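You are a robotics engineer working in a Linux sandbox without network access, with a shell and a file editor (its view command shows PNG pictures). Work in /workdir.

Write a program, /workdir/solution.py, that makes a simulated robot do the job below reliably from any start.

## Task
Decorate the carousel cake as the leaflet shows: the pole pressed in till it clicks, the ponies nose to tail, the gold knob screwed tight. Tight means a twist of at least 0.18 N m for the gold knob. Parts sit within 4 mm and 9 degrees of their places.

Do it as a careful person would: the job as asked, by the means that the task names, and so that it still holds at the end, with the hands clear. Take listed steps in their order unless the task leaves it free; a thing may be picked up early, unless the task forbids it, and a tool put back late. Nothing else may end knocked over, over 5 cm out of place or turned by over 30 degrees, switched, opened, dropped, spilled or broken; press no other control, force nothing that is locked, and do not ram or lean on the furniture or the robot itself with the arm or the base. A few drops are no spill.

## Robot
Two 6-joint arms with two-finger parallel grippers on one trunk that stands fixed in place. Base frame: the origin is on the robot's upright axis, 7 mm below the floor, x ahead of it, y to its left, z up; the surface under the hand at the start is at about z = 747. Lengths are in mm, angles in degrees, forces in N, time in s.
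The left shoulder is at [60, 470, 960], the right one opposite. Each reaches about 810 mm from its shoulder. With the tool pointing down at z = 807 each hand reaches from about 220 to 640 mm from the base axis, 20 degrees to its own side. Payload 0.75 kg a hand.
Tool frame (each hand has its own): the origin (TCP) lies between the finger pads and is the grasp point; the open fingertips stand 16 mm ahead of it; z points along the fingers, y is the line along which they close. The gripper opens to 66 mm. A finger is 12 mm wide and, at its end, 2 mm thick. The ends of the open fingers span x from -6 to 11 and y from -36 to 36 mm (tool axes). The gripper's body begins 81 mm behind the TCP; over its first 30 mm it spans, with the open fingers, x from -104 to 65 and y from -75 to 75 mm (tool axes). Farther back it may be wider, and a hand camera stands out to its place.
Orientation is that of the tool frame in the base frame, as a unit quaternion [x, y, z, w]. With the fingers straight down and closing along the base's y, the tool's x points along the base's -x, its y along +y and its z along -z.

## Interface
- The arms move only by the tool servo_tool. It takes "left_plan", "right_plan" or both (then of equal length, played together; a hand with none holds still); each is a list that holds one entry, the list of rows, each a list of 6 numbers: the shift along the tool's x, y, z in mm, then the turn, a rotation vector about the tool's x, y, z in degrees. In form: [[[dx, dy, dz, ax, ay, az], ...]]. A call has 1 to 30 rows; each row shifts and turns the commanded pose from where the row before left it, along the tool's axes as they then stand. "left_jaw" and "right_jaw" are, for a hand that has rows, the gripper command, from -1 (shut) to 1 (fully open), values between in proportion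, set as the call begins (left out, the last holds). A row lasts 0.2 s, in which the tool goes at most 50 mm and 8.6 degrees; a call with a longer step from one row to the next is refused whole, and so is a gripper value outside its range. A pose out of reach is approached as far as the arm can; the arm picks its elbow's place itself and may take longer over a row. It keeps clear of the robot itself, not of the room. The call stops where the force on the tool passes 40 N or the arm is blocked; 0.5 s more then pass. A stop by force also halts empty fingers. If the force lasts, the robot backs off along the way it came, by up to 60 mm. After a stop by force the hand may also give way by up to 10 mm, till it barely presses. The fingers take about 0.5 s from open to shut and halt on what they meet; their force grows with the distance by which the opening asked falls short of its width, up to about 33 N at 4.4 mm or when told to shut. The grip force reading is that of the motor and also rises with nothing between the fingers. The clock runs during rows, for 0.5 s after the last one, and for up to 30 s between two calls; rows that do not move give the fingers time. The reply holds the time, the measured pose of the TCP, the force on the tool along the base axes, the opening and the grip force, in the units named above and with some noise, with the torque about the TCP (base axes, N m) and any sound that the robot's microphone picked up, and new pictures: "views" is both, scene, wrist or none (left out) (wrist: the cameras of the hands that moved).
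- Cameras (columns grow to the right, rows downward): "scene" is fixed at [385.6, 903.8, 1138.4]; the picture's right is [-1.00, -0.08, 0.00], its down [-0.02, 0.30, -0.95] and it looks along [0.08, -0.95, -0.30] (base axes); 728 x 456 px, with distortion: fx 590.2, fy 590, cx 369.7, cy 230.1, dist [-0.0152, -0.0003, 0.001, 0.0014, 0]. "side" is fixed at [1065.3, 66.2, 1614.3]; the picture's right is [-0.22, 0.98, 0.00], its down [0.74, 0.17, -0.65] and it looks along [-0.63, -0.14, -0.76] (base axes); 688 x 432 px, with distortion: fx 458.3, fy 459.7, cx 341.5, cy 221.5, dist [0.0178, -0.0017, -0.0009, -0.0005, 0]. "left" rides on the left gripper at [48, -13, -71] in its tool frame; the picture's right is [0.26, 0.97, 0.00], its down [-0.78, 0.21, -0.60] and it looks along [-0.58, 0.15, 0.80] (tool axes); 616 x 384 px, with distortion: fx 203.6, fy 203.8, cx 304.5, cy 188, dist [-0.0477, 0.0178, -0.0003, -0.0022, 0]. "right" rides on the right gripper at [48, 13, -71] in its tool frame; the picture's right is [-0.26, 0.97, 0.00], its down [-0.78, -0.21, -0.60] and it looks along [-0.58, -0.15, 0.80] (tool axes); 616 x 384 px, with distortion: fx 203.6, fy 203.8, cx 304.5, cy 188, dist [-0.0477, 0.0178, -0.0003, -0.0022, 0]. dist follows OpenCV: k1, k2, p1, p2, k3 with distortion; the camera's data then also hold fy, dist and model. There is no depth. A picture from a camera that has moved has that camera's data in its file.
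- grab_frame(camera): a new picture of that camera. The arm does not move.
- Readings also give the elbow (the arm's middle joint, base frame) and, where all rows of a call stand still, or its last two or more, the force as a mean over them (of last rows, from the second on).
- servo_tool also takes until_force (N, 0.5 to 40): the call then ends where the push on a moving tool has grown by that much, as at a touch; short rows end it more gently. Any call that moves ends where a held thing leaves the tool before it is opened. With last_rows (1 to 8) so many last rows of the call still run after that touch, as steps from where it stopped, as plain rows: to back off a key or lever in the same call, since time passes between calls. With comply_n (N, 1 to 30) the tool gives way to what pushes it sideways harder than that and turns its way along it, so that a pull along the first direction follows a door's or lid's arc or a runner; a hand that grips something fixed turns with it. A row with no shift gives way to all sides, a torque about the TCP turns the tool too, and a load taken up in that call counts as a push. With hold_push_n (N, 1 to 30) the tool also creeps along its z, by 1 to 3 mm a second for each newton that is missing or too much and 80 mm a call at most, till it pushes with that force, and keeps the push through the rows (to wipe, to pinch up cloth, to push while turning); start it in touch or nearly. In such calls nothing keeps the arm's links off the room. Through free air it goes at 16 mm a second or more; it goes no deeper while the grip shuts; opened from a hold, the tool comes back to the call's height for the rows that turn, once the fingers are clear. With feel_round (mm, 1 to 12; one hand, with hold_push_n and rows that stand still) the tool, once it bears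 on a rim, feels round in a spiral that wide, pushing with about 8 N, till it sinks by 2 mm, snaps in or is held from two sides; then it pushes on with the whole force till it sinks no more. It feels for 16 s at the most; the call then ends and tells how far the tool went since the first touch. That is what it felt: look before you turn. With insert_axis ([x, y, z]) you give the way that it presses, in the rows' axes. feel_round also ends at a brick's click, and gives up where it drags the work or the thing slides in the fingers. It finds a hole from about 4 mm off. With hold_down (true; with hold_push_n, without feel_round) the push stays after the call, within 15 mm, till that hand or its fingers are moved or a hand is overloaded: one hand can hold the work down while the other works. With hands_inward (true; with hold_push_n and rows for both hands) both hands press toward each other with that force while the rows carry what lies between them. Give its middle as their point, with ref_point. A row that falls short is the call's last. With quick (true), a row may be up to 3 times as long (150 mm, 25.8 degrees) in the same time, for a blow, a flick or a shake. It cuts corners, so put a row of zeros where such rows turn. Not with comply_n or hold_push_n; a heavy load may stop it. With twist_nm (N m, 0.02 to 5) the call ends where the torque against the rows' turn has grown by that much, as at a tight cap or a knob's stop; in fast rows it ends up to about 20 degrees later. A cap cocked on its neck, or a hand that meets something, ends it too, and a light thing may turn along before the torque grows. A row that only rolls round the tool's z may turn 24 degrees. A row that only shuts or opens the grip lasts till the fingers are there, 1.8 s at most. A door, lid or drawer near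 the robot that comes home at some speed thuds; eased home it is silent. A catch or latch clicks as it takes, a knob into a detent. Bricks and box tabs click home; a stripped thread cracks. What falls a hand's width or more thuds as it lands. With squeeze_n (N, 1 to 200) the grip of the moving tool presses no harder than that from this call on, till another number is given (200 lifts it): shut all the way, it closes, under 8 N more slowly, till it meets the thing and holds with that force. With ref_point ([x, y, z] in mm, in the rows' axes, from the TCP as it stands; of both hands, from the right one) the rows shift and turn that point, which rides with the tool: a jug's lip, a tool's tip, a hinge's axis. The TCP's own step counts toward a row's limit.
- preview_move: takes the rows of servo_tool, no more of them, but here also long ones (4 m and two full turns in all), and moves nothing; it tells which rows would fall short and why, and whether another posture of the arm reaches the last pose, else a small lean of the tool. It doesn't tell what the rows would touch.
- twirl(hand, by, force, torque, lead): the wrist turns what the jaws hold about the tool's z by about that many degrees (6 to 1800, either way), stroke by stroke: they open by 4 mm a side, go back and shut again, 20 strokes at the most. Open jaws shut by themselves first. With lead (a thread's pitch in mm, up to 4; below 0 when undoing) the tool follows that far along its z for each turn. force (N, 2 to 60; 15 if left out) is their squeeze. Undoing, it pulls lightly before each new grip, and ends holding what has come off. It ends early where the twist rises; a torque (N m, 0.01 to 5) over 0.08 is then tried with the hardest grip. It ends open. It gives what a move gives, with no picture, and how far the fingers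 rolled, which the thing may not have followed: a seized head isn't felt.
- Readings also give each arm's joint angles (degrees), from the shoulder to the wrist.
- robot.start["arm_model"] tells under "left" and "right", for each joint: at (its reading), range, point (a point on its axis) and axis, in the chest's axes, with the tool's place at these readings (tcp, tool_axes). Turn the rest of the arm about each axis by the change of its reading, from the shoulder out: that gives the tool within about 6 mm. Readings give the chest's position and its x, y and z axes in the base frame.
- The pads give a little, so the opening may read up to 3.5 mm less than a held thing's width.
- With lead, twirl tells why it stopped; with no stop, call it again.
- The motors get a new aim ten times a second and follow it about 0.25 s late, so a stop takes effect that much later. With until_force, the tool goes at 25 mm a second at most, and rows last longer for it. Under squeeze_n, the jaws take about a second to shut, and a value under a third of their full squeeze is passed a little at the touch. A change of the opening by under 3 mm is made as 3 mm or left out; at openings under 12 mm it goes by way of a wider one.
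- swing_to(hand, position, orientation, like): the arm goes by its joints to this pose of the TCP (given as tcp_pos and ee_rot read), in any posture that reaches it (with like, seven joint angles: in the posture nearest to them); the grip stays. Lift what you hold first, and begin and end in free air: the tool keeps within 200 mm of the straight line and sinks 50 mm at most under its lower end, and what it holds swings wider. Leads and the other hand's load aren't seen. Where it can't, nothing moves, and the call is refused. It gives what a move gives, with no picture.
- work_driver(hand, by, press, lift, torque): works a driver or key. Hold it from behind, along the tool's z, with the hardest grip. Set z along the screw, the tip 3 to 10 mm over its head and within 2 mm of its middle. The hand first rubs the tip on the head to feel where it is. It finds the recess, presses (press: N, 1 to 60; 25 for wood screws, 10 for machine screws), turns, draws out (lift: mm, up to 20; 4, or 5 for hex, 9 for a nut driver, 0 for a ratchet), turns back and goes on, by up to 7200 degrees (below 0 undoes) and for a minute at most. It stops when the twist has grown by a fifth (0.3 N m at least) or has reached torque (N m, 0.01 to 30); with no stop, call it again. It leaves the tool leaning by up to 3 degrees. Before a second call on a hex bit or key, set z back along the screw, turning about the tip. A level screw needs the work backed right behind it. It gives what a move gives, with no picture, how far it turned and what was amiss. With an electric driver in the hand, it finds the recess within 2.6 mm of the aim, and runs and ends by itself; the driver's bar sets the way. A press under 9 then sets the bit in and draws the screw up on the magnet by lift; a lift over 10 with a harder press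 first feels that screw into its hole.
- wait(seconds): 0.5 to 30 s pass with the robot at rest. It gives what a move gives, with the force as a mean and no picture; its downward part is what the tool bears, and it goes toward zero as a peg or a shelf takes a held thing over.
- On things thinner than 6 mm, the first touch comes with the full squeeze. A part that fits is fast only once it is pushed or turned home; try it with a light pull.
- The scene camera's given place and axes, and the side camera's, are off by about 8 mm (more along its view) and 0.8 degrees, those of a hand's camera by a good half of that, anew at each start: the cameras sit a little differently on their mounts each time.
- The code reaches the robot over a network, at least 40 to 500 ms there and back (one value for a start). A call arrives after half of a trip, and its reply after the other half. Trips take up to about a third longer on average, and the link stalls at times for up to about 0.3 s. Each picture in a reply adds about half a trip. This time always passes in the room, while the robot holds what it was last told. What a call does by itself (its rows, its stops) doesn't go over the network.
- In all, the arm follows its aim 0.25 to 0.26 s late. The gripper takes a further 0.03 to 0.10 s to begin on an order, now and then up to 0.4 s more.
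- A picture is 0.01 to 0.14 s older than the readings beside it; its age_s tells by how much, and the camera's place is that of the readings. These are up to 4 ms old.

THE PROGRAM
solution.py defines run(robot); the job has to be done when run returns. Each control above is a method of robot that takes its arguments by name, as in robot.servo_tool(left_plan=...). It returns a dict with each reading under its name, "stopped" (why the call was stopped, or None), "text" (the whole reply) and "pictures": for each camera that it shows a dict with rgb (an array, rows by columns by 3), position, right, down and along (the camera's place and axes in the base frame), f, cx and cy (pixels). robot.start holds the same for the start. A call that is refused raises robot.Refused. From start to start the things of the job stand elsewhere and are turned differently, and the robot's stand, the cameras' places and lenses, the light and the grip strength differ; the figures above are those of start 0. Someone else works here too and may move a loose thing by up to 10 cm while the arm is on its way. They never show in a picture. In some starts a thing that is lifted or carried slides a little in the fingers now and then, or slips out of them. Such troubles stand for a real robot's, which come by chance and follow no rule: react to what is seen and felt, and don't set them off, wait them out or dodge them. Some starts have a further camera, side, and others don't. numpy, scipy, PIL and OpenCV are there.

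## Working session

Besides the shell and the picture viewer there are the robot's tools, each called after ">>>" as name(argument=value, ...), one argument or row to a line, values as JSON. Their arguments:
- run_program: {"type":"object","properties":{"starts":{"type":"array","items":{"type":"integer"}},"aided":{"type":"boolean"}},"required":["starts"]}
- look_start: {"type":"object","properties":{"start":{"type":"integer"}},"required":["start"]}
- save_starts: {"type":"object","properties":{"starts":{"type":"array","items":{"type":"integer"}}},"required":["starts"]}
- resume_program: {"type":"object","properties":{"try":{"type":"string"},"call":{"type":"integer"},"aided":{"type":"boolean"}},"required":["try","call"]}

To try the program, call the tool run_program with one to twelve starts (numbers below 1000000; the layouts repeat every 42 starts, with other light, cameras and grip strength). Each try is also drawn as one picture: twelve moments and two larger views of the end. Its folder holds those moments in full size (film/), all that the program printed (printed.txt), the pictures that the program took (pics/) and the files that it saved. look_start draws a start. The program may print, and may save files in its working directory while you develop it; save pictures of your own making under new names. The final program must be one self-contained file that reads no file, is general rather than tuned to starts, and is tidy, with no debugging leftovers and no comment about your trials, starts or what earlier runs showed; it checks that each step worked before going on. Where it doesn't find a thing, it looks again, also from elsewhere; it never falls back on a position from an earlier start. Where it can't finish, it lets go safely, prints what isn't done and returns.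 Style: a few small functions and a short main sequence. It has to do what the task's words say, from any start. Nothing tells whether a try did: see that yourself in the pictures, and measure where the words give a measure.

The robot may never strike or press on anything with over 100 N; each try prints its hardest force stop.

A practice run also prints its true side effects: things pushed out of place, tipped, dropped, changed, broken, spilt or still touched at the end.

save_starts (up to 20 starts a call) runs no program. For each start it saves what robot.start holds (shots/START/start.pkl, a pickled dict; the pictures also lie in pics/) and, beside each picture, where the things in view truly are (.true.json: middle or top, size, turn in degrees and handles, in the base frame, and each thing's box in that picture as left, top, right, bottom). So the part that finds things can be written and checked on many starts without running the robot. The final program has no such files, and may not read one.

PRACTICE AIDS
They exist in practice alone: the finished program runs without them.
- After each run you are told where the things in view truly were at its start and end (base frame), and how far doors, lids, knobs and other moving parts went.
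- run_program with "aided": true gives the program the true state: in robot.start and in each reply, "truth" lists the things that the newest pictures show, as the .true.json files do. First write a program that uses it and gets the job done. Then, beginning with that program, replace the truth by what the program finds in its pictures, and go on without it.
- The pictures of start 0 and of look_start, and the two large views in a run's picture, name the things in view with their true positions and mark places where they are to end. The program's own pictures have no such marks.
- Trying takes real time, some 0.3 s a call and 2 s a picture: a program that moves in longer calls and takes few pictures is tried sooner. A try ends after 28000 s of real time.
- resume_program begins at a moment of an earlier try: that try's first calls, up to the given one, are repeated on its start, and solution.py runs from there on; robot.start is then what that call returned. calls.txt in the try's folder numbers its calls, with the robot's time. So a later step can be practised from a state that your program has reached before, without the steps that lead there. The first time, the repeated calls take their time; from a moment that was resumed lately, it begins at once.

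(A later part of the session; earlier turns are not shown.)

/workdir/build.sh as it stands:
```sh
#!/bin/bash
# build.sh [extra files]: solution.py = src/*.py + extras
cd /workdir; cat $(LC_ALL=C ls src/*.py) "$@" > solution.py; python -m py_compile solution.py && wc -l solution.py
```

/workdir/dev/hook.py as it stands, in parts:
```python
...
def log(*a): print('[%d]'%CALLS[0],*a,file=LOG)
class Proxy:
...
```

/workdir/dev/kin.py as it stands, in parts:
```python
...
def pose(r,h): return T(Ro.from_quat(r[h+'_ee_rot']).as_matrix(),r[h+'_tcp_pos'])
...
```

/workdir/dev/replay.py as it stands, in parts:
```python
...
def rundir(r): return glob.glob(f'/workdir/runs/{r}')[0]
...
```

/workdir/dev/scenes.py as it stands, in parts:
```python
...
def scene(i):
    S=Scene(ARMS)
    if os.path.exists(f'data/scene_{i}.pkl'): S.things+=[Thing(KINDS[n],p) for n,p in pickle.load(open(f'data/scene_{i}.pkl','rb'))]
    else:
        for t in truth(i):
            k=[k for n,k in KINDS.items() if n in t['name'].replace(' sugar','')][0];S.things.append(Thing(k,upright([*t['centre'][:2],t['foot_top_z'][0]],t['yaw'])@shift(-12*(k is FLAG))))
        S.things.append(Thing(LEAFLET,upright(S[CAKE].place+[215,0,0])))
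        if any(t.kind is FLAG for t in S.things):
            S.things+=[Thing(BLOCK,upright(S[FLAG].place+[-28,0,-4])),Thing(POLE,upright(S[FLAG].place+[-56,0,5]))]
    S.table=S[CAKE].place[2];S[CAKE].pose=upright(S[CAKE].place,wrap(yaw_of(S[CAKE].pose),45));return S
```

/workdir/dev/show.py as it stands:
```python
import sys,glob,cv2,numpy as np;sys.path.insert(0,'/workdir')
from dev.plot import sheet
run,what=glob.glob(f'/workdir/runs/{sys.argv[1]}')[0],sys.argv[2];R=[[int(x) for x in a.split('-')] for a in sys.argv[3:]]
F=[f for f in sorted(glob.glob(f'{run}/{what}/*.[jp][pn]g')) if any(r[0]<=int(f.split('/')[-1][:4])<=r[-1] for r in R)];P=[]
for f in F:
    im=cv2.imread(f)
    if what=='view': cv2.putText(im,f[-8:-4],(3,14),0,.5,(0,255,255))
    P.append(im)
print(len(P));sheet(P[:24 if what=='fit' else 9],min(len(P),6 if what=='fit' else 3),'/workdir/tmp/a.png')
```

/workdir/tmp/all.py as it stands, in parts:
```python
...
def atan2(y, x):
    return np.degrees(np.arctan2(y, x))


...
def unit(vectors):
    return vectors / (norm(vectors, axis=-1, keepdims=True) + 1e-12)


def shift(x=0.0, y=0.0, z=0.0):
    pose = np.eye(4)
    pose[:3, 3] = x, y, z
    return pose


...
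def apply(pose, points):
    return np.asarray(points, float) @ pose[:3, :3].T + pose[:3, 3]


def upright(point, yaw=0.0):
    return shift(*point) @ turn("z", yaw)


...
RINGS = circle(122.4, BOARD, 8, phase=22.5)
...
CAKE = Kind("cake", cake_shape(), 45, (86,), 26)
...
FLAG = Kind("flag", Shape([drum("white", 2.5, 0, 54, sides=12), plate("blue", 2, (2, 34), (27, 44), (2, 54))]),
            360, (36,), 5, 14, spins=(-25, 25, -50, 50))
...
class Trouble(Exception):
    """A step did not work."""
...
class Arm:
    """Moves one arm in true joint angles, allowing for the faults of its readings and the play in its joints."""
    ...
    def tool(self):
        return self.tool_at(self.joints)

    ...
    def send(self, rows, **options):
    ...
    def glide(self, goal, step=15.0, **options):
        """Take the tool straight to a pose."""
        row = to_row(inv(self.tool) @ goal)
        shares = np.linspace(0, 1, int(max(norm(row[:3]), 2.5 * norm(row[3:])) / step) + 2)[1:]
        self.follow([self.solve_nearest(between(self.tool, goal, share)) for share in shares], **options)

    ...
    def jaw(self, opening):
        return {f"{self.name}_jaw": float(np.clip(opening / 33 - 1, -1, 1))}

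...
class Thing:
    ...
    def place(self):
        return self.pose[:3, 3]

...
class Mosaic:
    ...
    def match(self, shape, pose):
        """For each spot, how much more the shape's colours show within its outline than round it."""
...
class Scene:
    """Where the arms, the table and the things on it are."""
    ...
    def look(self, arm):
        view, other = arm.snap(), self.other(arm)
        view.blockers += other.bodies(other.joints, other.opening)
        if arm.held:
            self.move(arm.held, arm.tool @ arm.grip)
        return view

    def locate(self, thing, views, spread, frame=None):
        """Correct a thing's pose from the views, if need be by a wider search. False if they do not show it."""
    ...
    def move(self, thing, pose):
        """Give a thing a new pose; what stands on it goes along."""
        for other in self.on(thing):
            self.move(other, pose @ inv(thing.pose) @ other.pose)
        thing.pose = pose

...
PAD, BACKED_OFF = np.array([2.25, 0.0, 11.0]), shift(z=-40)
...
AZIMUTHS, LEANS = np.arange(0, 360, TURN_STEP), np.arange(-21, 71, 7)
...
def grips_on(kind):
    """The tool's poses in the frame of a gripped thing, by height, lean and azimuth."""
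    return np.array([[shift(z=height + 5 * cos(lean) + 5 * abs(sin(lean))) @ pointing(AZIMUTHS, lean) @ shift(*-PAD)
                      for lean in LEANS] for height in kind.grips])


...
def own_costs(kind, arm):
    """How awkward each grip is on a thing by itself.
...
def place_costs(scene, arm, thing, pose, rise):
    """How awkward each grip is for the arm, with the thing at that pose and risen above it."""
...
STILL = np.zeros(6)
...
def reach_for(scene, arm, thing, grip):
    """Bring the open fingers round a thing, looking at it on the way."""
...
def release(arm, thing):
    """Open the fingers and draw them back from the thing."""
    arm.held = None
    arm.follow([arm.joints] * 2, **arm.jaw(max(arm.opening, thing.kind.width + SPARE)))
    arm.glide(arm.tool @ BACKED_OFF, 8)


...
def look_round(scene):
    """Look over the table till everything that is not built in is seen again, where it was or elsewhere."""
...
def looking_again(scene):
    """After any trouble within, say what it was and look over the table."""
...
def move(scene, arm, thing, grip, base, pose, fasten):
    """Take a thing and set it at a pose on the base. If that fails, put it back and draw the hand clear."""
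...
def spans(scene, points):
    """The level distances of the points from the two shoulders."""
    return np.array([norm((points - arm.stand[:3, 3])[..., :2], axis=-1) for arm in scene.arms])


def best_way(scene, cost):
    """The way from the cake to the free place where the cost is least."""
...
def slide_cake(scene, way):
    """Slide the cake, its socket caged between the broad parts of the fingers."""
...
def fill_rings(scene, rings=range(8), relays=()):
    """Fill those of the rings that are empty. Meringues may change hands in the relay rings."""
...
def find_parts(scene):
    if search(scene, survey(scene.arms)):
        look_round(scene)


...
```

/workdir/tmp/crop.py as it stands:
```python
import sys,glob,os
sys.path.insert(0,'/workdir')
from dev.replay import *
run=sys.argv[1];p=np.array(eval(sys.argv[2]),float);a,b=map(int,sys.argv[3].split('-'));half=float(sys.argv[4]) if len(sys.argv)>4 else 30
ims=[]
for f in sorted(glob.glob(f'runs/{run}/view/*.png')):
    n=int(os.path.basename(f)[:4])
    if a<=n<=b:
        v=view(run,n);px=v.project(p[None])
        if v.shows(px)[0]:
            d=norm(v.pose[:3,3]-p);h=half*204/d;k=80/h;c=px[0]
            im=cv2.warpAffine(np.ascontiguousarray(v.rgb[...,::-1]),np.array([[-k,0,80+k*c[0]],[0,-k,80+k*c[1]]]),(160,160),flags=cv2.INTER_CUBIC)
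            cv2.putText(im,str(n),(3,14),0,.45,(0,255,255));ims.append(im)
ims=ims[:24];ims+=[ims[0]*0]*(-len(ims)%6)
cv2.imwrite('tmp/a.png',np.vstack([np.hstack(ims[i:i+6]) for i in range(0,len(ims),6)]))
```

View /workdir/tmp/a.png

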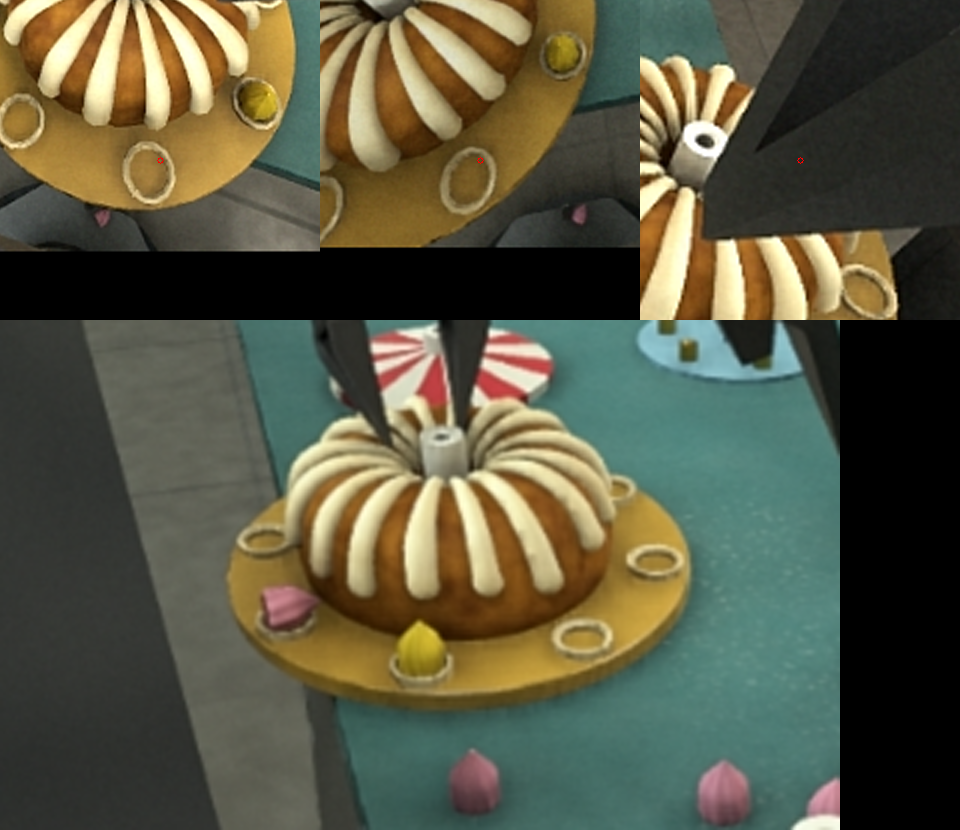

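```bash
cd /workdir && sed -i 's/v=view(run,n)/v=view(rundir(run),n)/' tmp/crop.py && python tmp/crop.py 059_start112 "(378,-36,757)" 351-480; ./lg 059_start112 128 150 | cut -c1-100; ./lg 059_start112 328 352 | cut -c1-100
```

```text
[130] locate cake 1 seen 0.7 d [0.4 1.0 -1.2] dtilt 0.0 at [521.2 -11.5 731.8] tilt 0.0 yaw -2.6
[133] settle 2.5 calls 3 err [1.5 -0.1 -0.9]
[134] settle 1 calls 1 err [-0.3 0.4 0.9]
[136] glide {} err [9.1 -4.3 1.3] F [18.3, 12.4, -4.8] open 30.4
[137] glide {} err [11.7 -7.3 3.1] F [18.5, 9.5, -3.7] open 30.6
[138] glide {} err [7.7 -4.9 2.9] F [16.1, 8.5, -3.2] open 30.6
[139] glide {} err [5.2 -3.5 1.7] F [14.8, 8.3, -3.1] open 30.6
[140] glide {} err [3.5 -2.5 0.9] F [14.7, 6.8, -3.4] open 30.4
[141] glide {} err [-1.0 0.9 1.0] F [12.7, 6.6, -5.0] open 30.4
[142] glide {} err [0.9 1.0 4.4] F [12.2, 7.3, -2.1] open 30.4
[143] glide {} err [2.7 1.0 5.8] F [9.4, 3.7, 2.1] open 30.1
[144] glide {} err [4.0 0.2 6.6] F [9.2, 4.0, 1.1] open 31.5
[145] glide {} err [0.6 -0.2 1.2] F [1.0, -7.5, 8.6] open 31.5
[147] glide {} err [-16.7 6.2 -8.1] F [6.3, 8.7, -4.8] open 35.6
[148] glide {} err [-11.3 2.8 -7.0] F [-0.2, -0.3, -5.2] open 35.6
[149] locate cake 1 seen 0.9 d [-4.1 -15.2 0.2] dtilt 0.0 at [347.1 -21.7 732.0] tilt 0.0 yaw -3.1
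[149] CAKE at [347.1 -21.7 732.0]
[149] PLAN pink meringue 2 cost 159.3 right lean 14 h 12 from [429. -236. 734.] to cake [463. 19. 74
[149] PLAN pink meringue 7 cost 14.0 right lean 42 h 13 from [429. -236. 734.] to robot's plinth [56
[331] locate cake 1 seen 0.8 d [0.3 -0.6 -0.3] dtilt 0.0 at [346.5 -23.1 732.7] tilt 0.0 yaw -3.2
[334] settle 2.5 calls 3 err [1.7 -0.2 -1.0]
[337] settle 1 calls 3 err [-0.3 -0.4 0.1]
[339] glide {} err [-14.0 -6.3 -1.2] F [-12.2, 11.1, 3.2] open 31.3
[340] glide {} err [-12.9 -8.4 0.0] F [-13.5, 9.5, 1.3] open 31.5
[341] glide {} err [-11.1 -7.3 0.4] F [-14.6, 8.0, 2.4] open 31.5
[342] glide {} err [-5.4 -3.7 0.8] F [-13.8, 8.1, 2.3] open 31.5
[343] glide {} err [-3.1 -4.2 1.4] F [-15.3, 8.1, 2.6] open 31.5
[344] glide {} err [-1.8 -2.1 1.1] F [-15.7, 9.0, 3.4] open 31.3
[345] glide {} err [0.7 -0.4 1.0] F [-17.4, 11.5, 3.2] open 31.1
[346] glide {} err [-1.2 -2. 1.0] F [-18.5, 9.5, 4.5] open 31.3
[347] glide {} err [2.2 -0.7 1.2] F [11.3, -13.4, -2.5] open 30.8
[349] glide {} err [18.4 15.9 -3.6] F [15.6, -12.4, -3.1] open 35.9
[350] glide {} err [9.1 11.0 -1.9] F [-12.0, 9.2, -3.7] open 35.9
[351] locate cake 1 seen 0.8 d [-0.4 7.8 0.0] dtilt 0.0 at [491.1 4.7 732.7] tilt 0.0 yaw -5.1
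[351] CAKE at [491.1 4.7 732.7]
[351] PLAN pink meringue 2 cost 356.4 right lean 49 h 13 from [753. -300. 734.] to cake [455. 122. 7
[351] PLAN pink meringue 5 cost 49.2 right lean 49 h 13 from [753. -300. 734.] to robot's plinth [31
```

View /workdir/tmp/a.png

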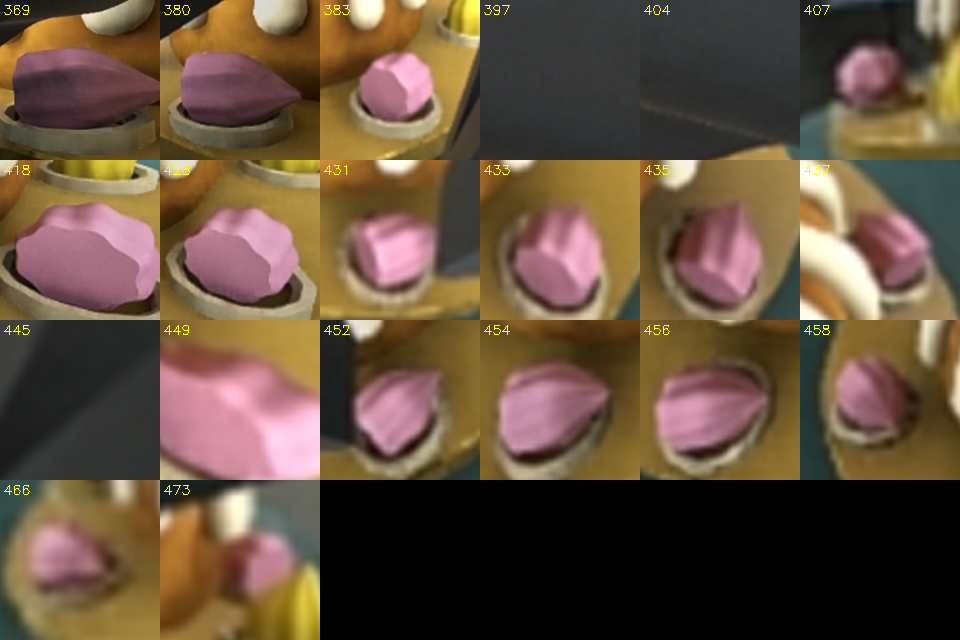

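```bash
cd /workdir && cat > dev/slide_test.py <<'E'

def run(robot):
    P=Proxy(robot);S=Scene([Arm(P,"left",1),Arm(P,"right",-1)]);find_parts(S);fill_rings(S,(4,5));look_round(S)
    cake=S[CAKE];home=cake.place.copy()
    far=home+best_way(S,lambda places:sum(np.maximum(spans(S,places+RINGS[r]).min(0),570) for r in (0,7)))
    def state():
        T=P.grab_frame(camera='scene')['truth'];c=[t for t in T if 'cake' in t['name']][0]
        M=[t for t in T if 'mering' in t['name'] and norm(np.subtract(t['centre'],c['centre']))<150]
        return c,M
    foot=state()[0]['foot_top_z'][0];off=cake.place-state()[0]['centre']
    def slide(way,leg,mode):
        start=upright(cake.place,atan2(way[1],way[0]))
        costs=np.array([own_costs(CAKE,arm)+place_costs(S,arm,cake,start,25)+place_costs(S,arm,cake,shift(*way)@start,25) for arm in S.arms])
        costs[...,AZIMUTHS%180!=90]=np.inf
        number,*index=np.unravel_index(costs.argmin(),costs.shape)
        arm,grip=S.arms[number],inv(cake.pose)@start@grips_on(CAKE)[tuple(index)]@shift(z=16);out=[]
        def note(goal):
            c,M=state();side=np.cross(unit(way),apply(arm.tool@shift(z=-16),PAD)-c['centre']-off)[2]
            out.append('%d(%.0f,%.0f,%.0f)'%(foot-c['foot_top_z'][0],(arm.tool-goal)[2,3],arm.reply[arm.name+'_force'][2],side));return M
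        try:
            reach_for(S,arm,cake,grip)
            arm.send([STILL],**arm.jaw(31));note(cake.pose@grip)
            if mode=='steps':
                for part in np.linspace(0*way,way+3*unit(way),int(norm(way)/20)+2)[1:]: arm.glide(shift(*part)@cake.pose@grip,5)
            else: arm.glide(shift(*way+12*unit(way))@cake.pose@grip,4,push=.1)
            note(cake.pose@grip)
            arm.glide(shift(*way)@cake.pose@grip,4);M=note(cake.pose@grip)
            S.move(cake,shift(*way)@cake.pose)
        finally:
            release(arm,cake)
        arm.glide(shift(z=100)@arm.tool);p=cake.place
        ok=S.locate(cake,[S.look(arm)],[4,4,.5,0,0,3])
        log('SLIDE',leg,0,mode,arm.name,LEANS[index[1]],'pull' if way[0]<0 else 'push',*out,'e%.0f'%((cake.place-p)@unit(way)),[t['tilt'] for t in M])
        if not ok: raise Trouble('no slide')
    rng=np.random.default_rng(1)
    for rep in range(4):
        for v in ((60,'steps'),(60,'one')):
            for p in (far,home):
                p=p+[*rng.uniform(-4,4,2),0]
                for _ in range(5):
                    way=p-cake.place
                    if norm(way)>15:
                        with looking_again(S): slide(way/np.ceil(norm(way)/v[0]),*v)
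E
./build.sh dev/hook.py dev/slide_test.py
```

```text
1850 solution.py
```

>>> run_program(
  starts=[112,108],
  aided=true,
)

```text
start 112: the program ran to its end; ended at 1967 s after 1209 calls; force stops 0; side effects: none; picture: runs/060_start112/film.png
truly, at the start (base frame, mm): carousel ring cake middle [525.0, -13.0, 778.0], turned -92.0 degrees; carousel deck middle [603.0, 234.0, 742.0], turned -80.0 degrees; carousel barrel middle [484.0, -489.0, 769.0], turned -6.0 degrees; white sugar pony middle [616.0, -223.0, 778.0], turned -86.0 degrees; pink sugar pony middle [566.0, -305.0, 778.0], turned -86.0 degrees; white sugar pony middle [627.0, -379.0, 778.0], turned -86.0 degrees; pink sugar pony middle [622.0, -301.0, 778.0], turned -86.0 degrees; white sugar pony middle [571.0, -383.0, 778.0], turned -86.0 degrees; pink sugar pony middle [560.0, -227.0, 778.0], turned -86.0 degrees; striped canopy middle [414.0, 248.0, 752.0], turned -86.0 degrees; blue flag middle [584.0, 369.0, 765.0], turned -86.0 degrees; pink meringue middle [697.0, -152.0, 748.0], turned 28.0 degrees; yellow meringue middle [542.0, -468.0, 748.0], turned -161.0 degrees; pink meringue middle [367.0, -230.0, 748.0], turned 71.0 degrees; yellow meringue middle [342.0, -166.0, 748.0], turned 12.0 degrees; pink meringue middle [433.0, -237.0, 748.0], turned -118.0 degrees
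truly, at the end (base frame, mm): carousel ring cake middle [514.0, -10.0, 778.0], turned -95.0 degrees; carousel deck middle [603.0, 234.0, 742.0], turned -80.0 degrees; carousel barrel middle [484.0, -489.0, 769.0], turned -6.0 degrees; white sugar pony middle [616.0, -223.0, 778.0], turned -86.0 degrees; pink sugar pony middle [566.0, -305.0, 778.0], turned -86.0 degrees; white sugar pony middle [627.0, -379.0, 778.0], turned -86.0 degrees; pink sugar pony middle [622.0, -301.0, 778.0], turned -86.0 degrees; white sugar pony middle [571.0, -383.0, 778.0], turned -86.0 degrees; pink sugar pony middle [560.0, -227.0, 778.0], turned -86.0 degrees; striped canopy middle [414.0, 248.0, 752.0], turned -86.0 degrees; blue flag middle [584.0, 369.0, 765.0], turned -86.0 degrees; pink meringue middle [697.0, -152.0, 748.0], turned 28.0 degrees; yellow meringue middle [542.0, -468.0, 748.0], turned -161.0 degrees; pink meringue middle [397.0, -47.0, 760.0], turned -58.0 degrees; yellow meringue middle [457.0, -119.0, 760.0], turned -88.0 degrees; pink meringue middle [433.0, -237.0, 748.0], turned -118.0 degrees

start 108: the program ran to its end; ended at 1398 s after 1088 calls; force stops 0; side effects: none; picture: runs/060_start108/film.png
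truly, at the start (base frame, mm): carousel ring cake middle [503.0, 16.0, 783.0], turned -94.0 degrees; carousel deck middle [637.0, 260.0, 746.0], turned -94.0 degrees; carousel barrel middle [400.0, -378.0, 774.0], turned 107.0 degrees; white sugar pony middle [601.0, -210.0, 783.0], turned -106.0 degrees; pink sugar pony middle [526.0, -269.0, 783.0], turned -106.0 degrees; white sugar pony middle [558.0, -360.0, 783.0], turned -106.0 degrees; pink sugar pony middle [580.0, -285.0, 783.0], turned -106.0 degrees; white sugar pony middle [504.0, -344.0, 783.0], turned -106.0 degrees; pink sugar pony middle [547.0, -194.0, 783.0], turned -106.0 degrees; striped canopy middle [417.0, 277.0, 756.0], turned -101.0 degrees; blue flag middle [694.0, 423.0, 770.0], turned -70.0 degrees; pink meringue middle [389.0, -174.0, 752.0], turned 2.0 degrees; yellow meringue middle [293.0, -382.0, 752.0], turned -5.0 degrees; pink meringue middle [448.0, -291.0, 752.0], turned 168.0 degrees; yellow meringue middle [445.0, -208.0, 752.0], turned 71.0 degrees; pink meringue middle [407.0, -260.0, 752.0], turned 105.0 degrees
truly, at the end (base frame, mm): carousel ring cake middle [496.0, 5.0, 783.0], turned -95.0 degrees; carousel deck middle [637.0, 260.0, 746.0], turned -94.0 degrees; carousel barrel middle [400.0, -378.0, 774.0], turned 107.0 degrees; white sugar pony middle [601.0, -210.0, 783.0], turned -106.0 degrees; pink sugar pony middle [526.0, -269.0, 783.0], turned -106.0 degrees; white sugar pony middle [558.0, -360.0, 783.0], turned -106.0 degrees; pink sugar pony middle [580.0, -285.0, 783.0], turned -106.0 degrees; white sugar pony middle [504.0, -344.0, 783.0], turned -106.0 degrees; pink sugar pony middle [547.0, -194.0, 783.0], turned -106.0 degrees; striped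 canopy middle [417.0, 277.0, 756.0], turned -101.0 degrees; blue flag middle [694.0, 423.0, 770.0], turned -70.0 degrees; pink meringue middle [379.0, -32.0, 764.0], turned -147.0 degrees; yellow meringue middle [293.0, -382.0, 752.0], turned -5.0 degrees; pink meringue middle [448.0, -291.0, 752.0], turned 168.0 degrees; yellow meringue middle [439.0, -104.0, 764.0], turned 152.0 degrees; pink meringue middle [407.0, -260.0, 752.0], turned 105.0 degrees
Looking again: the yellow meringue is not where it should be.
```

```bash
cd /workdir && python - <<'E'
import re,glob,collections
for f in sorted(glob.glob('runs/060*/log.txt')):
    D=collections.defaultdict(list)
    for l in open(f):
        if 'TROUBLE' in l: print(l.strip())
        if 'SLIDE' in l:
            m=re.match(r'\[\d+\] SLIDE (\d+ \d+ \w*) (\w+) (-?\d+) (\w+) (.*) e(-?\d+) \[(.*)\]',l)
            q=re.findall(r'(-?\d+)\((-?\d+),(-?\d+),(-?\d+)\)',m[5])
            D[m[1][5:],m[4]].append('%s t%s s%s>%s z%s e%s'%(m[2][0],max(x[0] for x in q),q[0][3],q[1][3],q[1][1],m[6]))
    print(f)
    for k in D: print(*k,'|'.join(D[k][:9]), 'maxt',max(x[3] for x in D[k]))
E
./lg 060_start108 0 130 | grep -B6 -A3 TROUBLE | cut -c1-130;./lg 059_start103 0 2000 | grep -B5 -A1 TROUBLE | cut -c1-130
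```

```text
[65] TROUBLE the yellow meringue is not where it should be
[109] TROUBLE the yellow meringue is not where it should be
runs/060_start108/log.txt
steps pull l t0 s0>-3 z3 e2|l t0 s-0>-2 z2 e-1|l t0 s-1>-3 z3 e-4|l t0 s-1>-3 z3 e1|l t0 s0>-2 z2 e-1|l t0 s1>-2 z3 e-1|l t0 s-0>-3 z3 e2|l t0 s1>-4 z2 e1|l t0 s2>-1 z2 e-0 maxt 0
steps push l t0 s-1>-8 z1 e-2|l t0 s-1>-6 z-1 e-3|l t0 s-1>-5 z0 e-3|l t0 s-2>-9 z1 e-4|l t0 s-1>-7 z-1 e-4|l t0 s1>-3 z-0 e-4|l t0 s-0>-9 z1 e-3|l t0 s-0>-6 z-0 e-3|l t0 s-0>-4 z-1 e-3 maxt 0
one pull l t0 s1>-4 z3 e-9|l t0 s2>-3 z3 e-10|l t0 s1>-1 z3 e-10|l t0 s1>-1 z2 e-8|l t0 s-0>-4 z3 e-5|l t0 s-0>-3 z3 e-7|l t0 s2>-1 z1 e-6|l t0 s0>-1 z4 e-9|l t0 s0>-4 z4 e-9 maxt 0
one push l t1 s-1>-10 z2 e-8|l t0 s-0>-6 z-1 e-9|l t0 s1>-7 z1 e-7|l t1 s-1>-6 z1 e-6|l t1 s-2>-7 z-1 e-8|l t0 s0>-8 z1 e-6|l t0 s-0>-6 z-0 e-6|l t1 s-1>-6 z-1 e-6|l t0 s0>-6 z-1 e-7 maxt 1
runs/060_start112/log.txt
steps pull r t0 s-1>-5 z2 e3|r t0 s-2>-7 z2 e-0|r t0 s-2>2 z1 e-11|r t0 s-0>1 z-2 e-6|r t0 s-2>-3 z2 e-0|r t0 s-1>4 z1 e1|r t0 s0>3 z2 e-2|r t0 s-0>2 z2 e4|r t0 s-2>2 z2 e2 maxt 0
steps push r t0 s1>9 z-0 e-3|r t0 s2>8 z-1 e-4|l t0 s1>-4 z-2 e-8|r t0 s1>8 z-1 e-3|r t0 s1>7 z-1 e-6|r t0 s0>7 z-2 e-10|r t0 s0>7 z-0 e-5|r t0 s2>10 z-0 e-4|r t0 s2>8 z-0 e-5 maxt 0
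one pull r t0 s-1>6 z3 e-7|r t0 s-2>5 z3 e-6|r t0 s-0>3 z2 e-8|r t0 s-3>2 z4 e-8|r t0 s-0>7 z2 e-7|r t0 s-2>-6 z3 e-9|r t0 s-0>3 z0 e-7|r t0 s-2>2 z4 e-10|r t0 s-1>-3 z3 e-6 maxt 0
one push r t0 s2>8 z-2 e-8|r t0 s3>9 z-0 e-9|r t0 s1>8 z-1 e-10|r t0 s1>8 z-0 e-13|r t0 s1>8 z-1 e-11|r t0 s-0>7 z-3 e-10|r t0 s-1>9 z-1 e-12|r t0 s1>10 z-0 e-11|r t0 s1>9 z-1 e-9 maxt 0
[63] locate cake 1 seen 0.7 d [-0.0 0.1 0.4] dtilt 0.0 at [502.1 18.0 738.8] tilt 0.0 yaw -4.0
[63] locate pink meringue 1 seen 0.8 d [0.8 1.1 0.3] dtilt 0.6 at [386.9 -19.6 750.7] tilt 0.6 yaw -146.5
[63] moved pink meringue [-0.7 -0.5 0.3 0.4 0.4 0.1]
[63] DONE pink meringue [0.7 1.2 -0.1 0.7 -0.3 -142.5]
[63] PLAN yellow meringue 2 cost 4.2 right lean 21 h 12 from [446. -206. 739.] to cake [447. -92. 751.] turn 101
[65] locate yellow meringue 1 seen 0.0 FAILED d [-0.0 -0.0 0.] dtilt 0.0 at [445.5 -206.3 739.0] tilt 0.0 yaw 0.0
[65] TROUBLE the yellow meringue is not where it should be
[67] glide {} err [-2.0 -1.6 -2.2] F [0.2, -0.2, -6.2] open 34.2
[109] locate yellow meringue 20 seen 0.0 FAILED d [-0.0 -0.0 0.] dtilt 0.0 at [445.5 -206.3 739.0] tilt 0.0 yaw 0.0
[109] TROUBLE the yellow meringue is not where it should be
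[109] PLAN yellow meringue 2 cost 4.2 right lean 21 h 12 from [505. -164. 739.] to cake [448. -91. 751.] turn 78
[111] locate yellow meringue 1 seen 0.8 d [-0.3 0.3 0.0] dtilt 0.0 at [505. -163.5 739.1] tilt 0.0 yaw 0.0
[114] settle 2.5 calls 3 err [0.5 -1.0 -1.5]
[160] locate pink meringue 1 seen 0.8 d [-0.1 -0.9 -0.0] dtilt 0.1 at [462.5 -79.8 753.7] tilt 0.1 yaw 123.4
[160] moved pink meringue [-0.8 0.5 1.1 0.0 0.0 0.1]
[160] DONE pink meringue [-0.0 -0.9 0.3 -0.0 0.0 127.5]
[160] PLAN yellow meringue 2 cost 4.4 right lean 14 h 12 from [415. -425. 742.] to cake [456. -172. 753.] turn 71
[162] locate yellow meringue 1 seen 0.0 FAILED d [-1.5 -0.4 -0.1] dtilt 0.0 at [413.7 -425.0 742.0] tilt 0.0 yaw 0.0
[162] TROUBLE the yellow meringue is not where it should be
[164] glide {} err [-0.6 2.4 0.7] F [-0.8, 0.7, -5.6] open 34.2
[206] locate yellow meringue 20 seen 0.0 FAILED d [-0.8 -0.4 -0.1] dtilt 0.0 at [414.4 -425.0 742.0] tilt 0.0 yaw 0.0
[206] TROUBLE the yellow meringue is not where it should be
[206] PLAN yellow meringue 2 cost 4.4 right lean 14 h 12 from [421. -340. 742.] to cake [456. -172. 754.] turn 71
--
[866] settle 2.5 calls 2 err [1.1 -0.7 -0.8]
[871] settle 1 calls 5 err [0.0 -0.2 0.5]
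[872] grasp opening 3.6
[873] locate flag 1 seen 0.5 d [4.0 -3.9 0.6] dtilt 6.9 at [589.0 299.6 746.4] tilt 8.0 yaw -119.0
[873] locate block 1 seen 0.8 d [0.1 0.2 0.3] dtilt 0.0 at [556.3 315.7 741.1] tilt 0.0 yaw -25.1
[873] TROUBLE the flag stands beside its place
[874] glide {} err [-2.7 1.3 -4.5] F [0.0, -0.6, -5.1] open 3.6
--
[887] glide {'push': 2.5} err [2.1 4.8 -7.5] F [10.5, -3.7, 17.3] open 3.9
[888] glide {'push': 0.5} err [2.2 4.5 -2.7] F [12.2, -2.5, 12.1] open 3.9
[890] glide {} err [-5.5 5.6 -22.7] F [-20.1, 6.4, 1.4] open 14.7
[931] deck yaw 16.8
[931] locate pole 20 seen 0.0 FAILED d [0. 0. 0.] dtilt 0.0 at [405.7 -78.8 809.7] tilt 0.3 yaw -3.7
[931] TROUBLE the pole is not where it should be
[931] PLAN flag 2 cost 3.5 left lean 49 h 43 from [581. 305. 746.] to knob [404. -78. 980.] turn -6
--
[953] locate flag 1 seen 0.9 d [0.2 -1.5 1.2] dtilt 0.8 at [404.8 -79.3 981.7] tilt 0.3 yaw -93.4
[953] moved flag [0.9 0.4 1.5 0.5 -0.1 0.3]
[953] DONE flag [1.4 0.3 0.8 -0.1 0.8 0.3]
[994] deck yaw -43.2
[994] locate pole 20 seen 0.0 FAILED d [0. 0. 0.] dtilt 0.0 at [405.7 -78.7 809.7] tilt 0.3 yaw -3.7
[994] TROUBLE the pole is not where it should be
[995] END 2394s cpu 343 mem 213
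```

```bash
cd /workdir && python - <<'E'
from dev.ed import sub
sub('src/b_shapes2*','45, (86,), 26)','45, (81,), 26)')
sub('src/j_*','@ shift(z=16)','@ shift(z=11)')
sub('src/j_*','''    """Slide the cake to where the cost is least."""
    look_round(scene)
    for _ in range(3):
        way = best_way(scene, cost)
        if norm(way) > 15:
            with looking_again(scene):
                slide_cake(scene, way)
''','''    """Slide the cake to where the cost is least: in short legs, since the socket creeps along the fingers."""
    look_round(scene)
    for _ in range(6):
        way = best_way(scene, cost)
        if norm(way) > 15:
            with looking_again(scene):
                slide_cake(scene, way / np.ceil(norm(way) / 60))
''')
E
./lg 059_start103 855 890 | cut -c1-130; python dev/show.py 059_start103 fit 855-890
```

```text
[855] settle 1 calls 1 err [0.8 0.1 -0.3]
[856] grasp opening 26.1
[857] locate canopy 1 seen 0.9 d [-0.2 -0.1 -0.0] dtilt 0.1 at [403.9 -78.2 931.4] tilt 0.2 yaw 126.4
[857] canopy turned 0.1 .,.,.,.,.,.
[858] swivel -45 of -45 T 0.1 25.5
[859] locate canopy 1 seen 0.9 d [0.0 -0.1 0.2] dtilt 0.1 at [403.9 -78.3 931.7] tilt 0.3 yaw 144.8
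[859] canopy turned 26.6 .,.,.,.,.,.
[861] glide {} err [-6.9 -4.0 2.4] F [10.1, 10.8, 2.0] open 37.5
[861] stroke twist True
[861] PLAN flag 2 cost 5.8 left lean 0 h 41 from [583. 304. 745.] to block [583. 304. 745.] turn 52
[864] locate flag 1 seen 0.6 d [1.8 -0.8 0.4] dtilt 2.4 at [584.6 303.0 745.5] tilt 2.1 yaw -116.3
[866] settle 2.5 calls 2 err [1.1 -0.7 -0.8]
[871] settle 1 calls 5 err [0.0 -0.2 0.5]
[872] grasp opening 3.6
[873] locate flag 1 seen 0.5 d [4.0 -3.9 0.6] dtilt 6.9 at [589.0 299.6 746.4] tilt 8.0 yaw -119.0
[873] locate block 1 seen 0.8 d [0.1 0.2 0.3] dtilt 0.0 at [556.3 315.7 741.1] tilt 0.0 yaw -25.1
[873] TROUBLE the flag stands beside its place
[874] glide {} err [-2.7 1.3 -4.5] F [0.0, -0.6, -5.1] open 3.6
[876] settle 3 calls 1 err [-0.3 -0.5 0.6]
[877] locate flag 1 seen 0.4 d [-0.3 0.0 0.0] dtilt 0.5 at [582.5 302.7 772.6] tilt 1.9 yaw -112.9
[877] locate block 1 seen 0.8 d [-1.3 0.5 0.4] dtilt 0.0 at [555. 316.3 741.2] tilt 0.0 yaw -25.0
[884] settle 0.9 calls 7 err [2.9 -2.1 7.]
[885] glide {'push': 0.5} err [4.6 4.4 6.0] F [-9.7, 3.3, 25.9] open 3.6
[886] glide {'push': 1.5} err [5.8 4.2 5.7] F [10.3, -1.8, 28.9] open 3.6
[887] glide {'push': 2.5} err [2.1 4.8 -7.5] F [10.5, -3.7, 17.3] open 3.9
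[888] glide {'push': 0.5} err [2.2 4.5 -2.7] F [12.2, -2.5, 12.1] open 3.9
[890] glide {} err [-5.5 5.6 -22.7] F [-20.1, 6.4, 1.4] open 14.7
7
```

View /workdir/tmp/a.png

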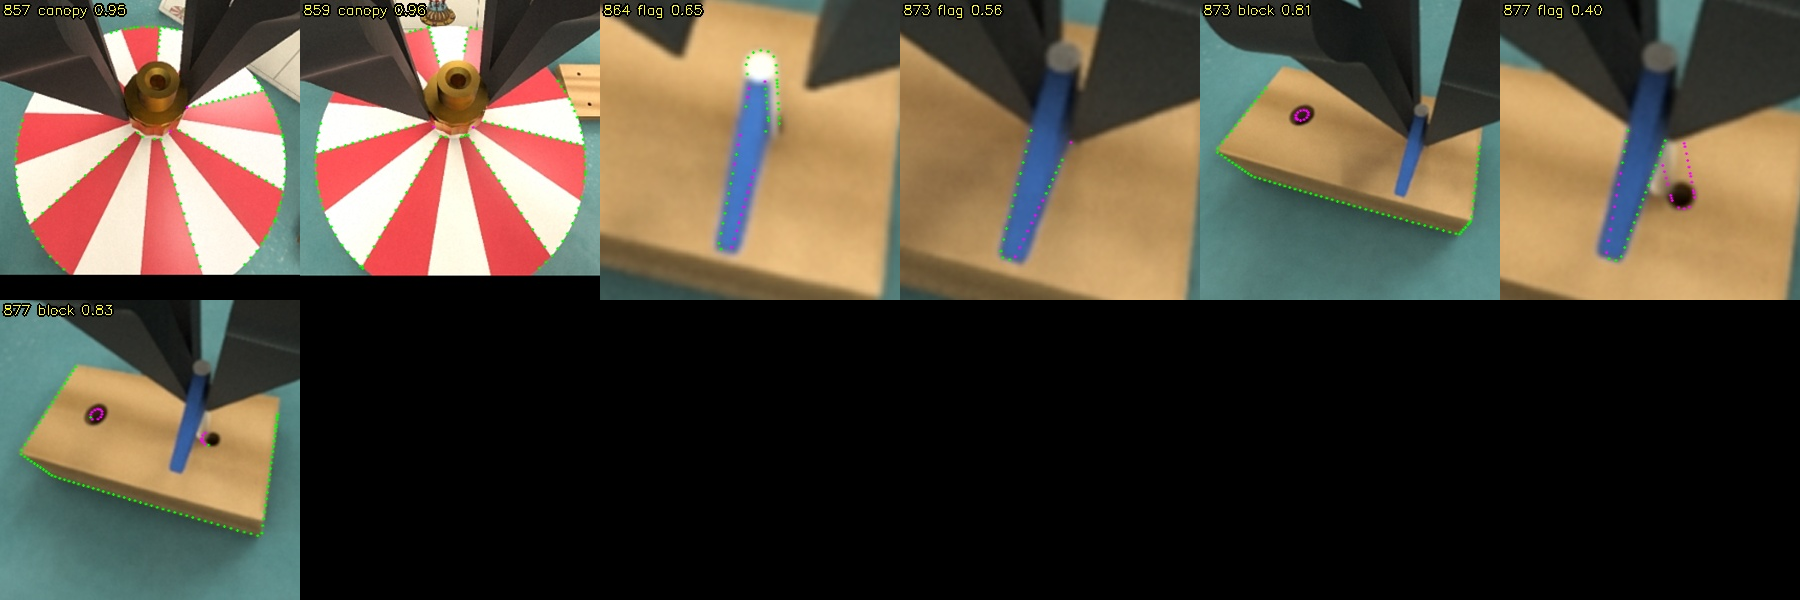

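```bash
cd /workdir && cat dev/lib.py | head -20; ./build.sh dev/hook.py; cat > tmp/q1.py <<'E'
import sys;sys.path.insert(0,'/workdir')
from dev.replay import *
np.set_printoptions(precision=1,suppress=True,linewidth=200)
S=state(rundir('059_start103'),861)
for a in S.arms:
    c=own_costs(FLAG,a)[0];print(LEANS);print(c[:,0]);print(c[:,24])
E
python tmp/q1.py; grep -h "PLAN flag" runs/059*/log.txt | cut -c1-140; cat src/c_vision.py | sed -n 60,184p
```

```text
import glob,pickle,sys,time
exec(compile(''.join(open(f).read() for f in sorted(glob.glob('/workdir/src/*.py'))),'/workdir/tmp/all.py','exec'))
open('/workdir/tmp/all.py','w').write(''.join(open(f).read() for f in sorted(glob.glob('/workdir/src/*.py'))))
np.set_printoptions(precision=2,suppress=True,linewidth=170)
from dev.plot import sheet,panel
def overlay(view,bodies,table,size=400,others=[],centre=None,half=None,label=''):
    O=[(Outline(view,s,p,others+[b for b in bodies if b[1] is not p],table),p) for s,p in bodies];O=[(o,p) for o,p in O if len(o.points)]
    px=np.concatenate([o.pixels(p) for o,p in O]) if O else np.array([[100,0],[500,384.]])
    c=(px.min(0)+px.max(0))/2 if centre is None else view.project(np.array(centre,float));half=half or np.ptp(px,axis=0).max()/2+8;s=size/2/half
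    im=cv2.warpAffine(view.rgb[...,::-1],np.array([[-s,0,size/2+s*c[0]],[0,-s,size/2+s*c[1]]]),(size,size),flags=cv2.INTER_CUBIC)
    for o,p in O:
        off,cl,_=o.measure(p,2)
        for a,ok in zip(o.pixels(p),(cl>.15)&(abs(off)<1.3)): cv2.circle(im,tuple(((size/2-s*(a-c))*4).round().astype(int)),4,(0,255,0) if ok else (255,0,255),-1,cv2.LINE_AA,2)
    cv2.putText(im,label,(3,14),0,.45,(0,0,0),3);cv2.putText(im,label,(3,14),0,.45,(0,255,255));return im
1807 solution.py
[-21 -14  -7   0   7  14  21  28  35  42  49  56  63  70]
[2.5 0.3 0.2 0.2 0.1 0.1 0.1 0.2 0.3 0.3 0.5 0.6 0.7 0.8]
[2.5 0.4 0.3 0.2 0.1 0.1 0.1 0.2 0.3 0.3 0.5 0.6 0.7 0.9]
[-21 -14  -7   0   7  14  21  28  35  42  49  56  63  70]
[2.5 0.3 0.2 0.2 0.1 0.1 0.1 0.2 0.3 0.3 0.5 0.6 0.7 0.8]
[2.5 0.4 0.3 0.2 0.1 0.1 0.1 0.2 0.3 0.3 0.5 0.6 0.7 0.9]
[861] PLAN flag 2 cost 5.8 left lean 0 h 41 from [583. 304. 745.] to block [583. 304. 745.] turn 52
[931] PLAN flag 2 cost 3.5 left lean 49 h 43 from [581. 305. 746.] to knob [404. -78. 980.] turn -6
[860] PLAN flag 2 cost 3.7 left lean 42 h 43 from [648. 345. 732.] to knob [417. -56. 967.] turn -22
[930] PLAN flag 1 cost 1.7 right lean 14 h 42 from [415. -58. 967.] to knob [416. -57. 966.] turn 5
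[882] PLAN flag 2 cost 4.3 left lean 63 h 43 from [562. 265. 740.] to knob [ 459. -105.  973.] turn -3
[949] PLAN flag 1 cost 1.7 right lean 21 h 42 from [ 455. -107.  974.] to knob [ 458. -105.  975.] turn -4
[1079] PLAN flag 2 cost 9.0 left lean 42 h 43 from [685. 439. 742.] to knob [471.  -1. 976.] turn -23
[1079] PLAN flag 2 cost 9.0 left lean 42 h 43 from [685. 439. 742.] to knob [471.  -1. 976.] turn -23
[1144] PLAN flag 1 cost 2.1 right lean 42 h 43 from [472.  -4. 977.] to knob [472.  -3. 978.] turn -4
[919] PLAN flag 2 cost 7.2 left lean 49 h 43 from [628. 308. 745.] to knob [469. -82. 979.] turn 18
[919] PLAN flag 2 cost 7.2 left lean 49 h 43 from [628. 308. 745.] to knob [469. -82. 979.] turn 18
[949] PLAN flag 1 cost 1.9 right lean 35 h 43 from [470. -81. 978.] to knob [469. -81. 979.] turn -19
[1041] PLAN flag 2 cost 3.7 left lean 49 h 43 from [578. 382. 737.] to knob [490.   7. 972.] turn -7
[826] PLAN flag 2 cost 16.0 left lean 63 h 43 from [578. 206. 736.] to knob [ 457. -162.  971.] turn 30
[826] PLAN flag 2 cost 16.0 left lean 63 h 43 from [578. 206. 736.] to knob [ 457. -162.  971.] turn 30
[855] PLAN flag 1 cost 1.8 right lean 14 h 42 from [ 459. -163.  972.] to knob [ 459. -163.  972.] turn -40
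               key=lambda tint: len(having("hand", tint, 3)) + len(having("table", tint, 3)))
    return np.median(np.r_[having("table", tint, 5), [tint] * 60], axis=0).astype(np.float32)


def likeness(tones, colour):
    return 1 / (1 + (colour_misfit(tones, colour) / 12) ** 2)


def trace(view, bodies, points, table):
    """Distance and colour of what the camera sees toward each point, among the bodies (shape, pose)."""
    origin = view.pose[:3, 3]
    rays = unit(points - origin)
    distance = (table - origin[2]) / np.minimum(rays[:, 2], -1e-6)
    behind = norm((origin + rays * distance[:, None] - points)[:, :2], axis=1)
    colour = np.where(behind < 120, COLOUR["table"], COLOUR["unknown"])
    distance += 20
    for shape, pose in bodies + view.blockers:
        reach, tint = shape.cast((origin - pose[:3, 3]) @ pose[:3, :3], rays @ pose[:3, :3])
        colour, distance = np.where(reach < distance, tint, colour), np.minimum(reach, distance)
    return distance, colour


class Outline:
    """The colour edges that a shape at a pose should show in a view."""

    def __init__(self, view, shape, pose, others, table, most=260):
        self.view = view
        sight = shape.points - apply(inv(pose), view.pose[:3, 3])
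        rim = (sight * shape.faces[0]).sum(1) * (sight * shape.faces[1]).sum(1) < 0
        pixels = view.project(apply(pose, shape.points))
        chosen = np.flatnonzero(rim & shape.sharp & view.shows(pixels))
        chosen = chosen[np.sort(np.unique(pixels[chosen] // 2 @ [1, 1000], return_index=True)[1])]
        chosen = chosen[::len(chosen) // (3 * most) + 1]
        points, depth = apply(pose, shape.points[chosen]), norm(sight[chosen], axis=1)
        tangents = shape.tangents[chosen] @ pose[:3, :3].T
        aside = unit(np.cross(points - view.pose[:3, 3], tangents)) * depth[:, None] * 1.4 / view.focus[0]
        reach, colours = trace(view, others + [(shape, pose)], np.r_[points - aside, points + aside,
                                                                     points - aside / 8, points + aside / 8], table)
        reach, colours = reach.reshape(4, -1), colours.reshape(4, -1)
        by_hand = (colours == COLOUR["hand"]) & (reach < depth + 3)
        colours = np.where(colours == COLOUR["hand"], COLOUR["unknown"], colours)
        good = ((colours[0] != colours[1]) & (colours[:2] == colours[2:]).all(0) & ~by_hand.any(0)
                & (reach[2:].max(0) > depth - 1))
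        good = np.flatnonzero(good)[::good.sum() // most + 1]
        normals = unit(view.project(points + 0.1 * tangents) - pixels[chosen]) @ [[0, 1], [-1, 0]]
        normals *= np.sign((normals * (view.project(points + aside) - pixels[chosen])).sum(1))[:, None]
        self.points, self.normals, self.colours = shape.points[chosen][good], normals[good], colours[:2, good]

    def pixels(self, pose):
        return self.view.project(apply(pose, self.points))

    def strength(self, pixels, gap):
        """How much the picture looks like each edge at these pixels (tries by edges by 2), from 0 to 1."""
        first, second = self.colours
        before, after = (self.view.tones(pixels + side * gap * self.normals) for side in (-1, 1))
        swapped = (np.sqrt(colour_misfit(after, first)) + np.sqrt(colour_misfit(before, second))
                   - np.sqrt(colour_misfit(before, first)) - np.sqrt(colour_misfit(after, second)))
        contrast = np.tanh(norm(before - after, axis=-1) / 0.2)
        return likeness(before, first) * likeness(after, second) * contrast * np.clip(swapped / 2.5, 0, 1)

    def measure(self, pose, span):
        """For each edge: how far along its normal it is seen, how clearly, and which side is the brighter."""
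        steps = np.arange(-span - 2, span + 2.1, 0.5)
        pixels = self.pixels(pose) + steps[:, None, None] * self.normals
        score = self.strength(pixels, 1.5)
        values = ndimage.gaussian_filter1d(self.view.sample(pixels), 1.2, axis=0, order=1, mode="nearest")
        slope = norm(values, axis=-1)
        peak = (slope >= np.roll(slope, 1, 0)) & (slope > np.roll(slope, -1, 0)) & (abs(steps) <= span)[:, None]
        best = (score * peak * np.sqrt(slope) * np.exp(-0.5 * (steps[:, None] / span) ** 2)).argmax(0)
        each = np.arange(len(best))
        left, top, right = (slope[best + k, each] for k in (-1, 0, 1))
        offset = steps[best] + 0.25 * np.clip((right - left) / (2 * top - left - right + 1e-6), -1, 1)
        return offset, (score * peak)[best, each], np.tanh(values[best, each].sum(1) / 10)


def search_pose(outlines, posed, guess, spread, rng):
    """Random search, narrowing round by round, for the change of pose that lays the outlines on edges."""
    for scale, gap in ((1.0, 3.0), (0.45, 2.0), (0.2, 1.5)):
        tries = guess + np.r_[np.zeros((1, 6)), rng.normal(size=(350, 6))] * spread * scale
        poses = np.array([posed(change) for change in tries])
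        score = -0.004 * ((tries / spread) ** 2).sum(1) * sum(len(outline.points) for outline in outlines)
        for outline in outlines:
            points = outline.points @ poses[:, :3, :3].transpose(0, 2, 1) + poses[:, None, :3, 3]
            score += outline.strength(outline.view.project(points), gap).sum(1)
        guess = tries[score.argmax()]
    return guess


def refine_pose(outlines, posed, guess, spread, span):
    """One robust least-squares step; each view may also be shifted a little and its bright things swollen."""
    matrix, vector, hits = np.diag(spread ** -2.0), -guess / spread ** 2, []
    for outline in outlines:
        offset, clarity, brighter = outline.measure(posed(guess), span)
        base = outline.pixels(posed(guess))
        slopes = [((outline.pixels(posed(guess + 0.01 * axis)) - base) * outline.normals).sum(1) / 0.01
                  for axis in np.eye(6)]
        slopes = np.c_[np.transpose(slopes), outline.normals, brighter]
        weight = clarity / (1 + (2.5 * offset / span) ** 2) / 0.7 ** 2
        full, pull = slopes.T @ (slopes * weight[:, None]), slopes.T @ (weight * offset)
        leak = full[:6, 6:] @ inv(full[6:, 6:] + np.eye(3) / 0.3 ** 2)
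        matrix, vector = matrix + full[:6, :6] - leak @ full[6:, :6], vector + pull[:6] - leak @ pull[6:]
        hits += list((clarity > 0.15) & (abs(offset) < 1.3))
    return guess + np.linalg.solve(matrix, vector), np.sum(hits) / (len(hits) + 4)


def fit_shape(shape, pose, spread, views, others, table, frame=None):
    """Fit a shape to the views near a pose. spread: how far it may lie off, along and about the frame's axes.

    Gives the pose and the share of its edges that were seen there.
    """
    frame = upright(pose[:3, 3]) if frame is None else frame
    spread, local = np.maximum(spread, 1e-3), inv(frame) @ pose
    guess, seen, rng = np.zeros(6), 0.0, np.random.default_rng(0)

    def posed(change):
        return frame @ from_row(change) @ local

    for spans in ((), (4, 3, 3), (2.5, 2, 2, 2)):
        outlines = [Outline(view, shape, posed(guess), others, table, 260 if spans else 90) for view in views]
        outlines = [outline for outline in outlines if len(outline.points) > 5]
        if not spans:
            guess = search_pose(outlines, posed, guess, spread, rng)
        for span in spans:
            guess, seen = refine_pose(outlines, posed, guess, spread, span)
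    return posed(guess), seen
```

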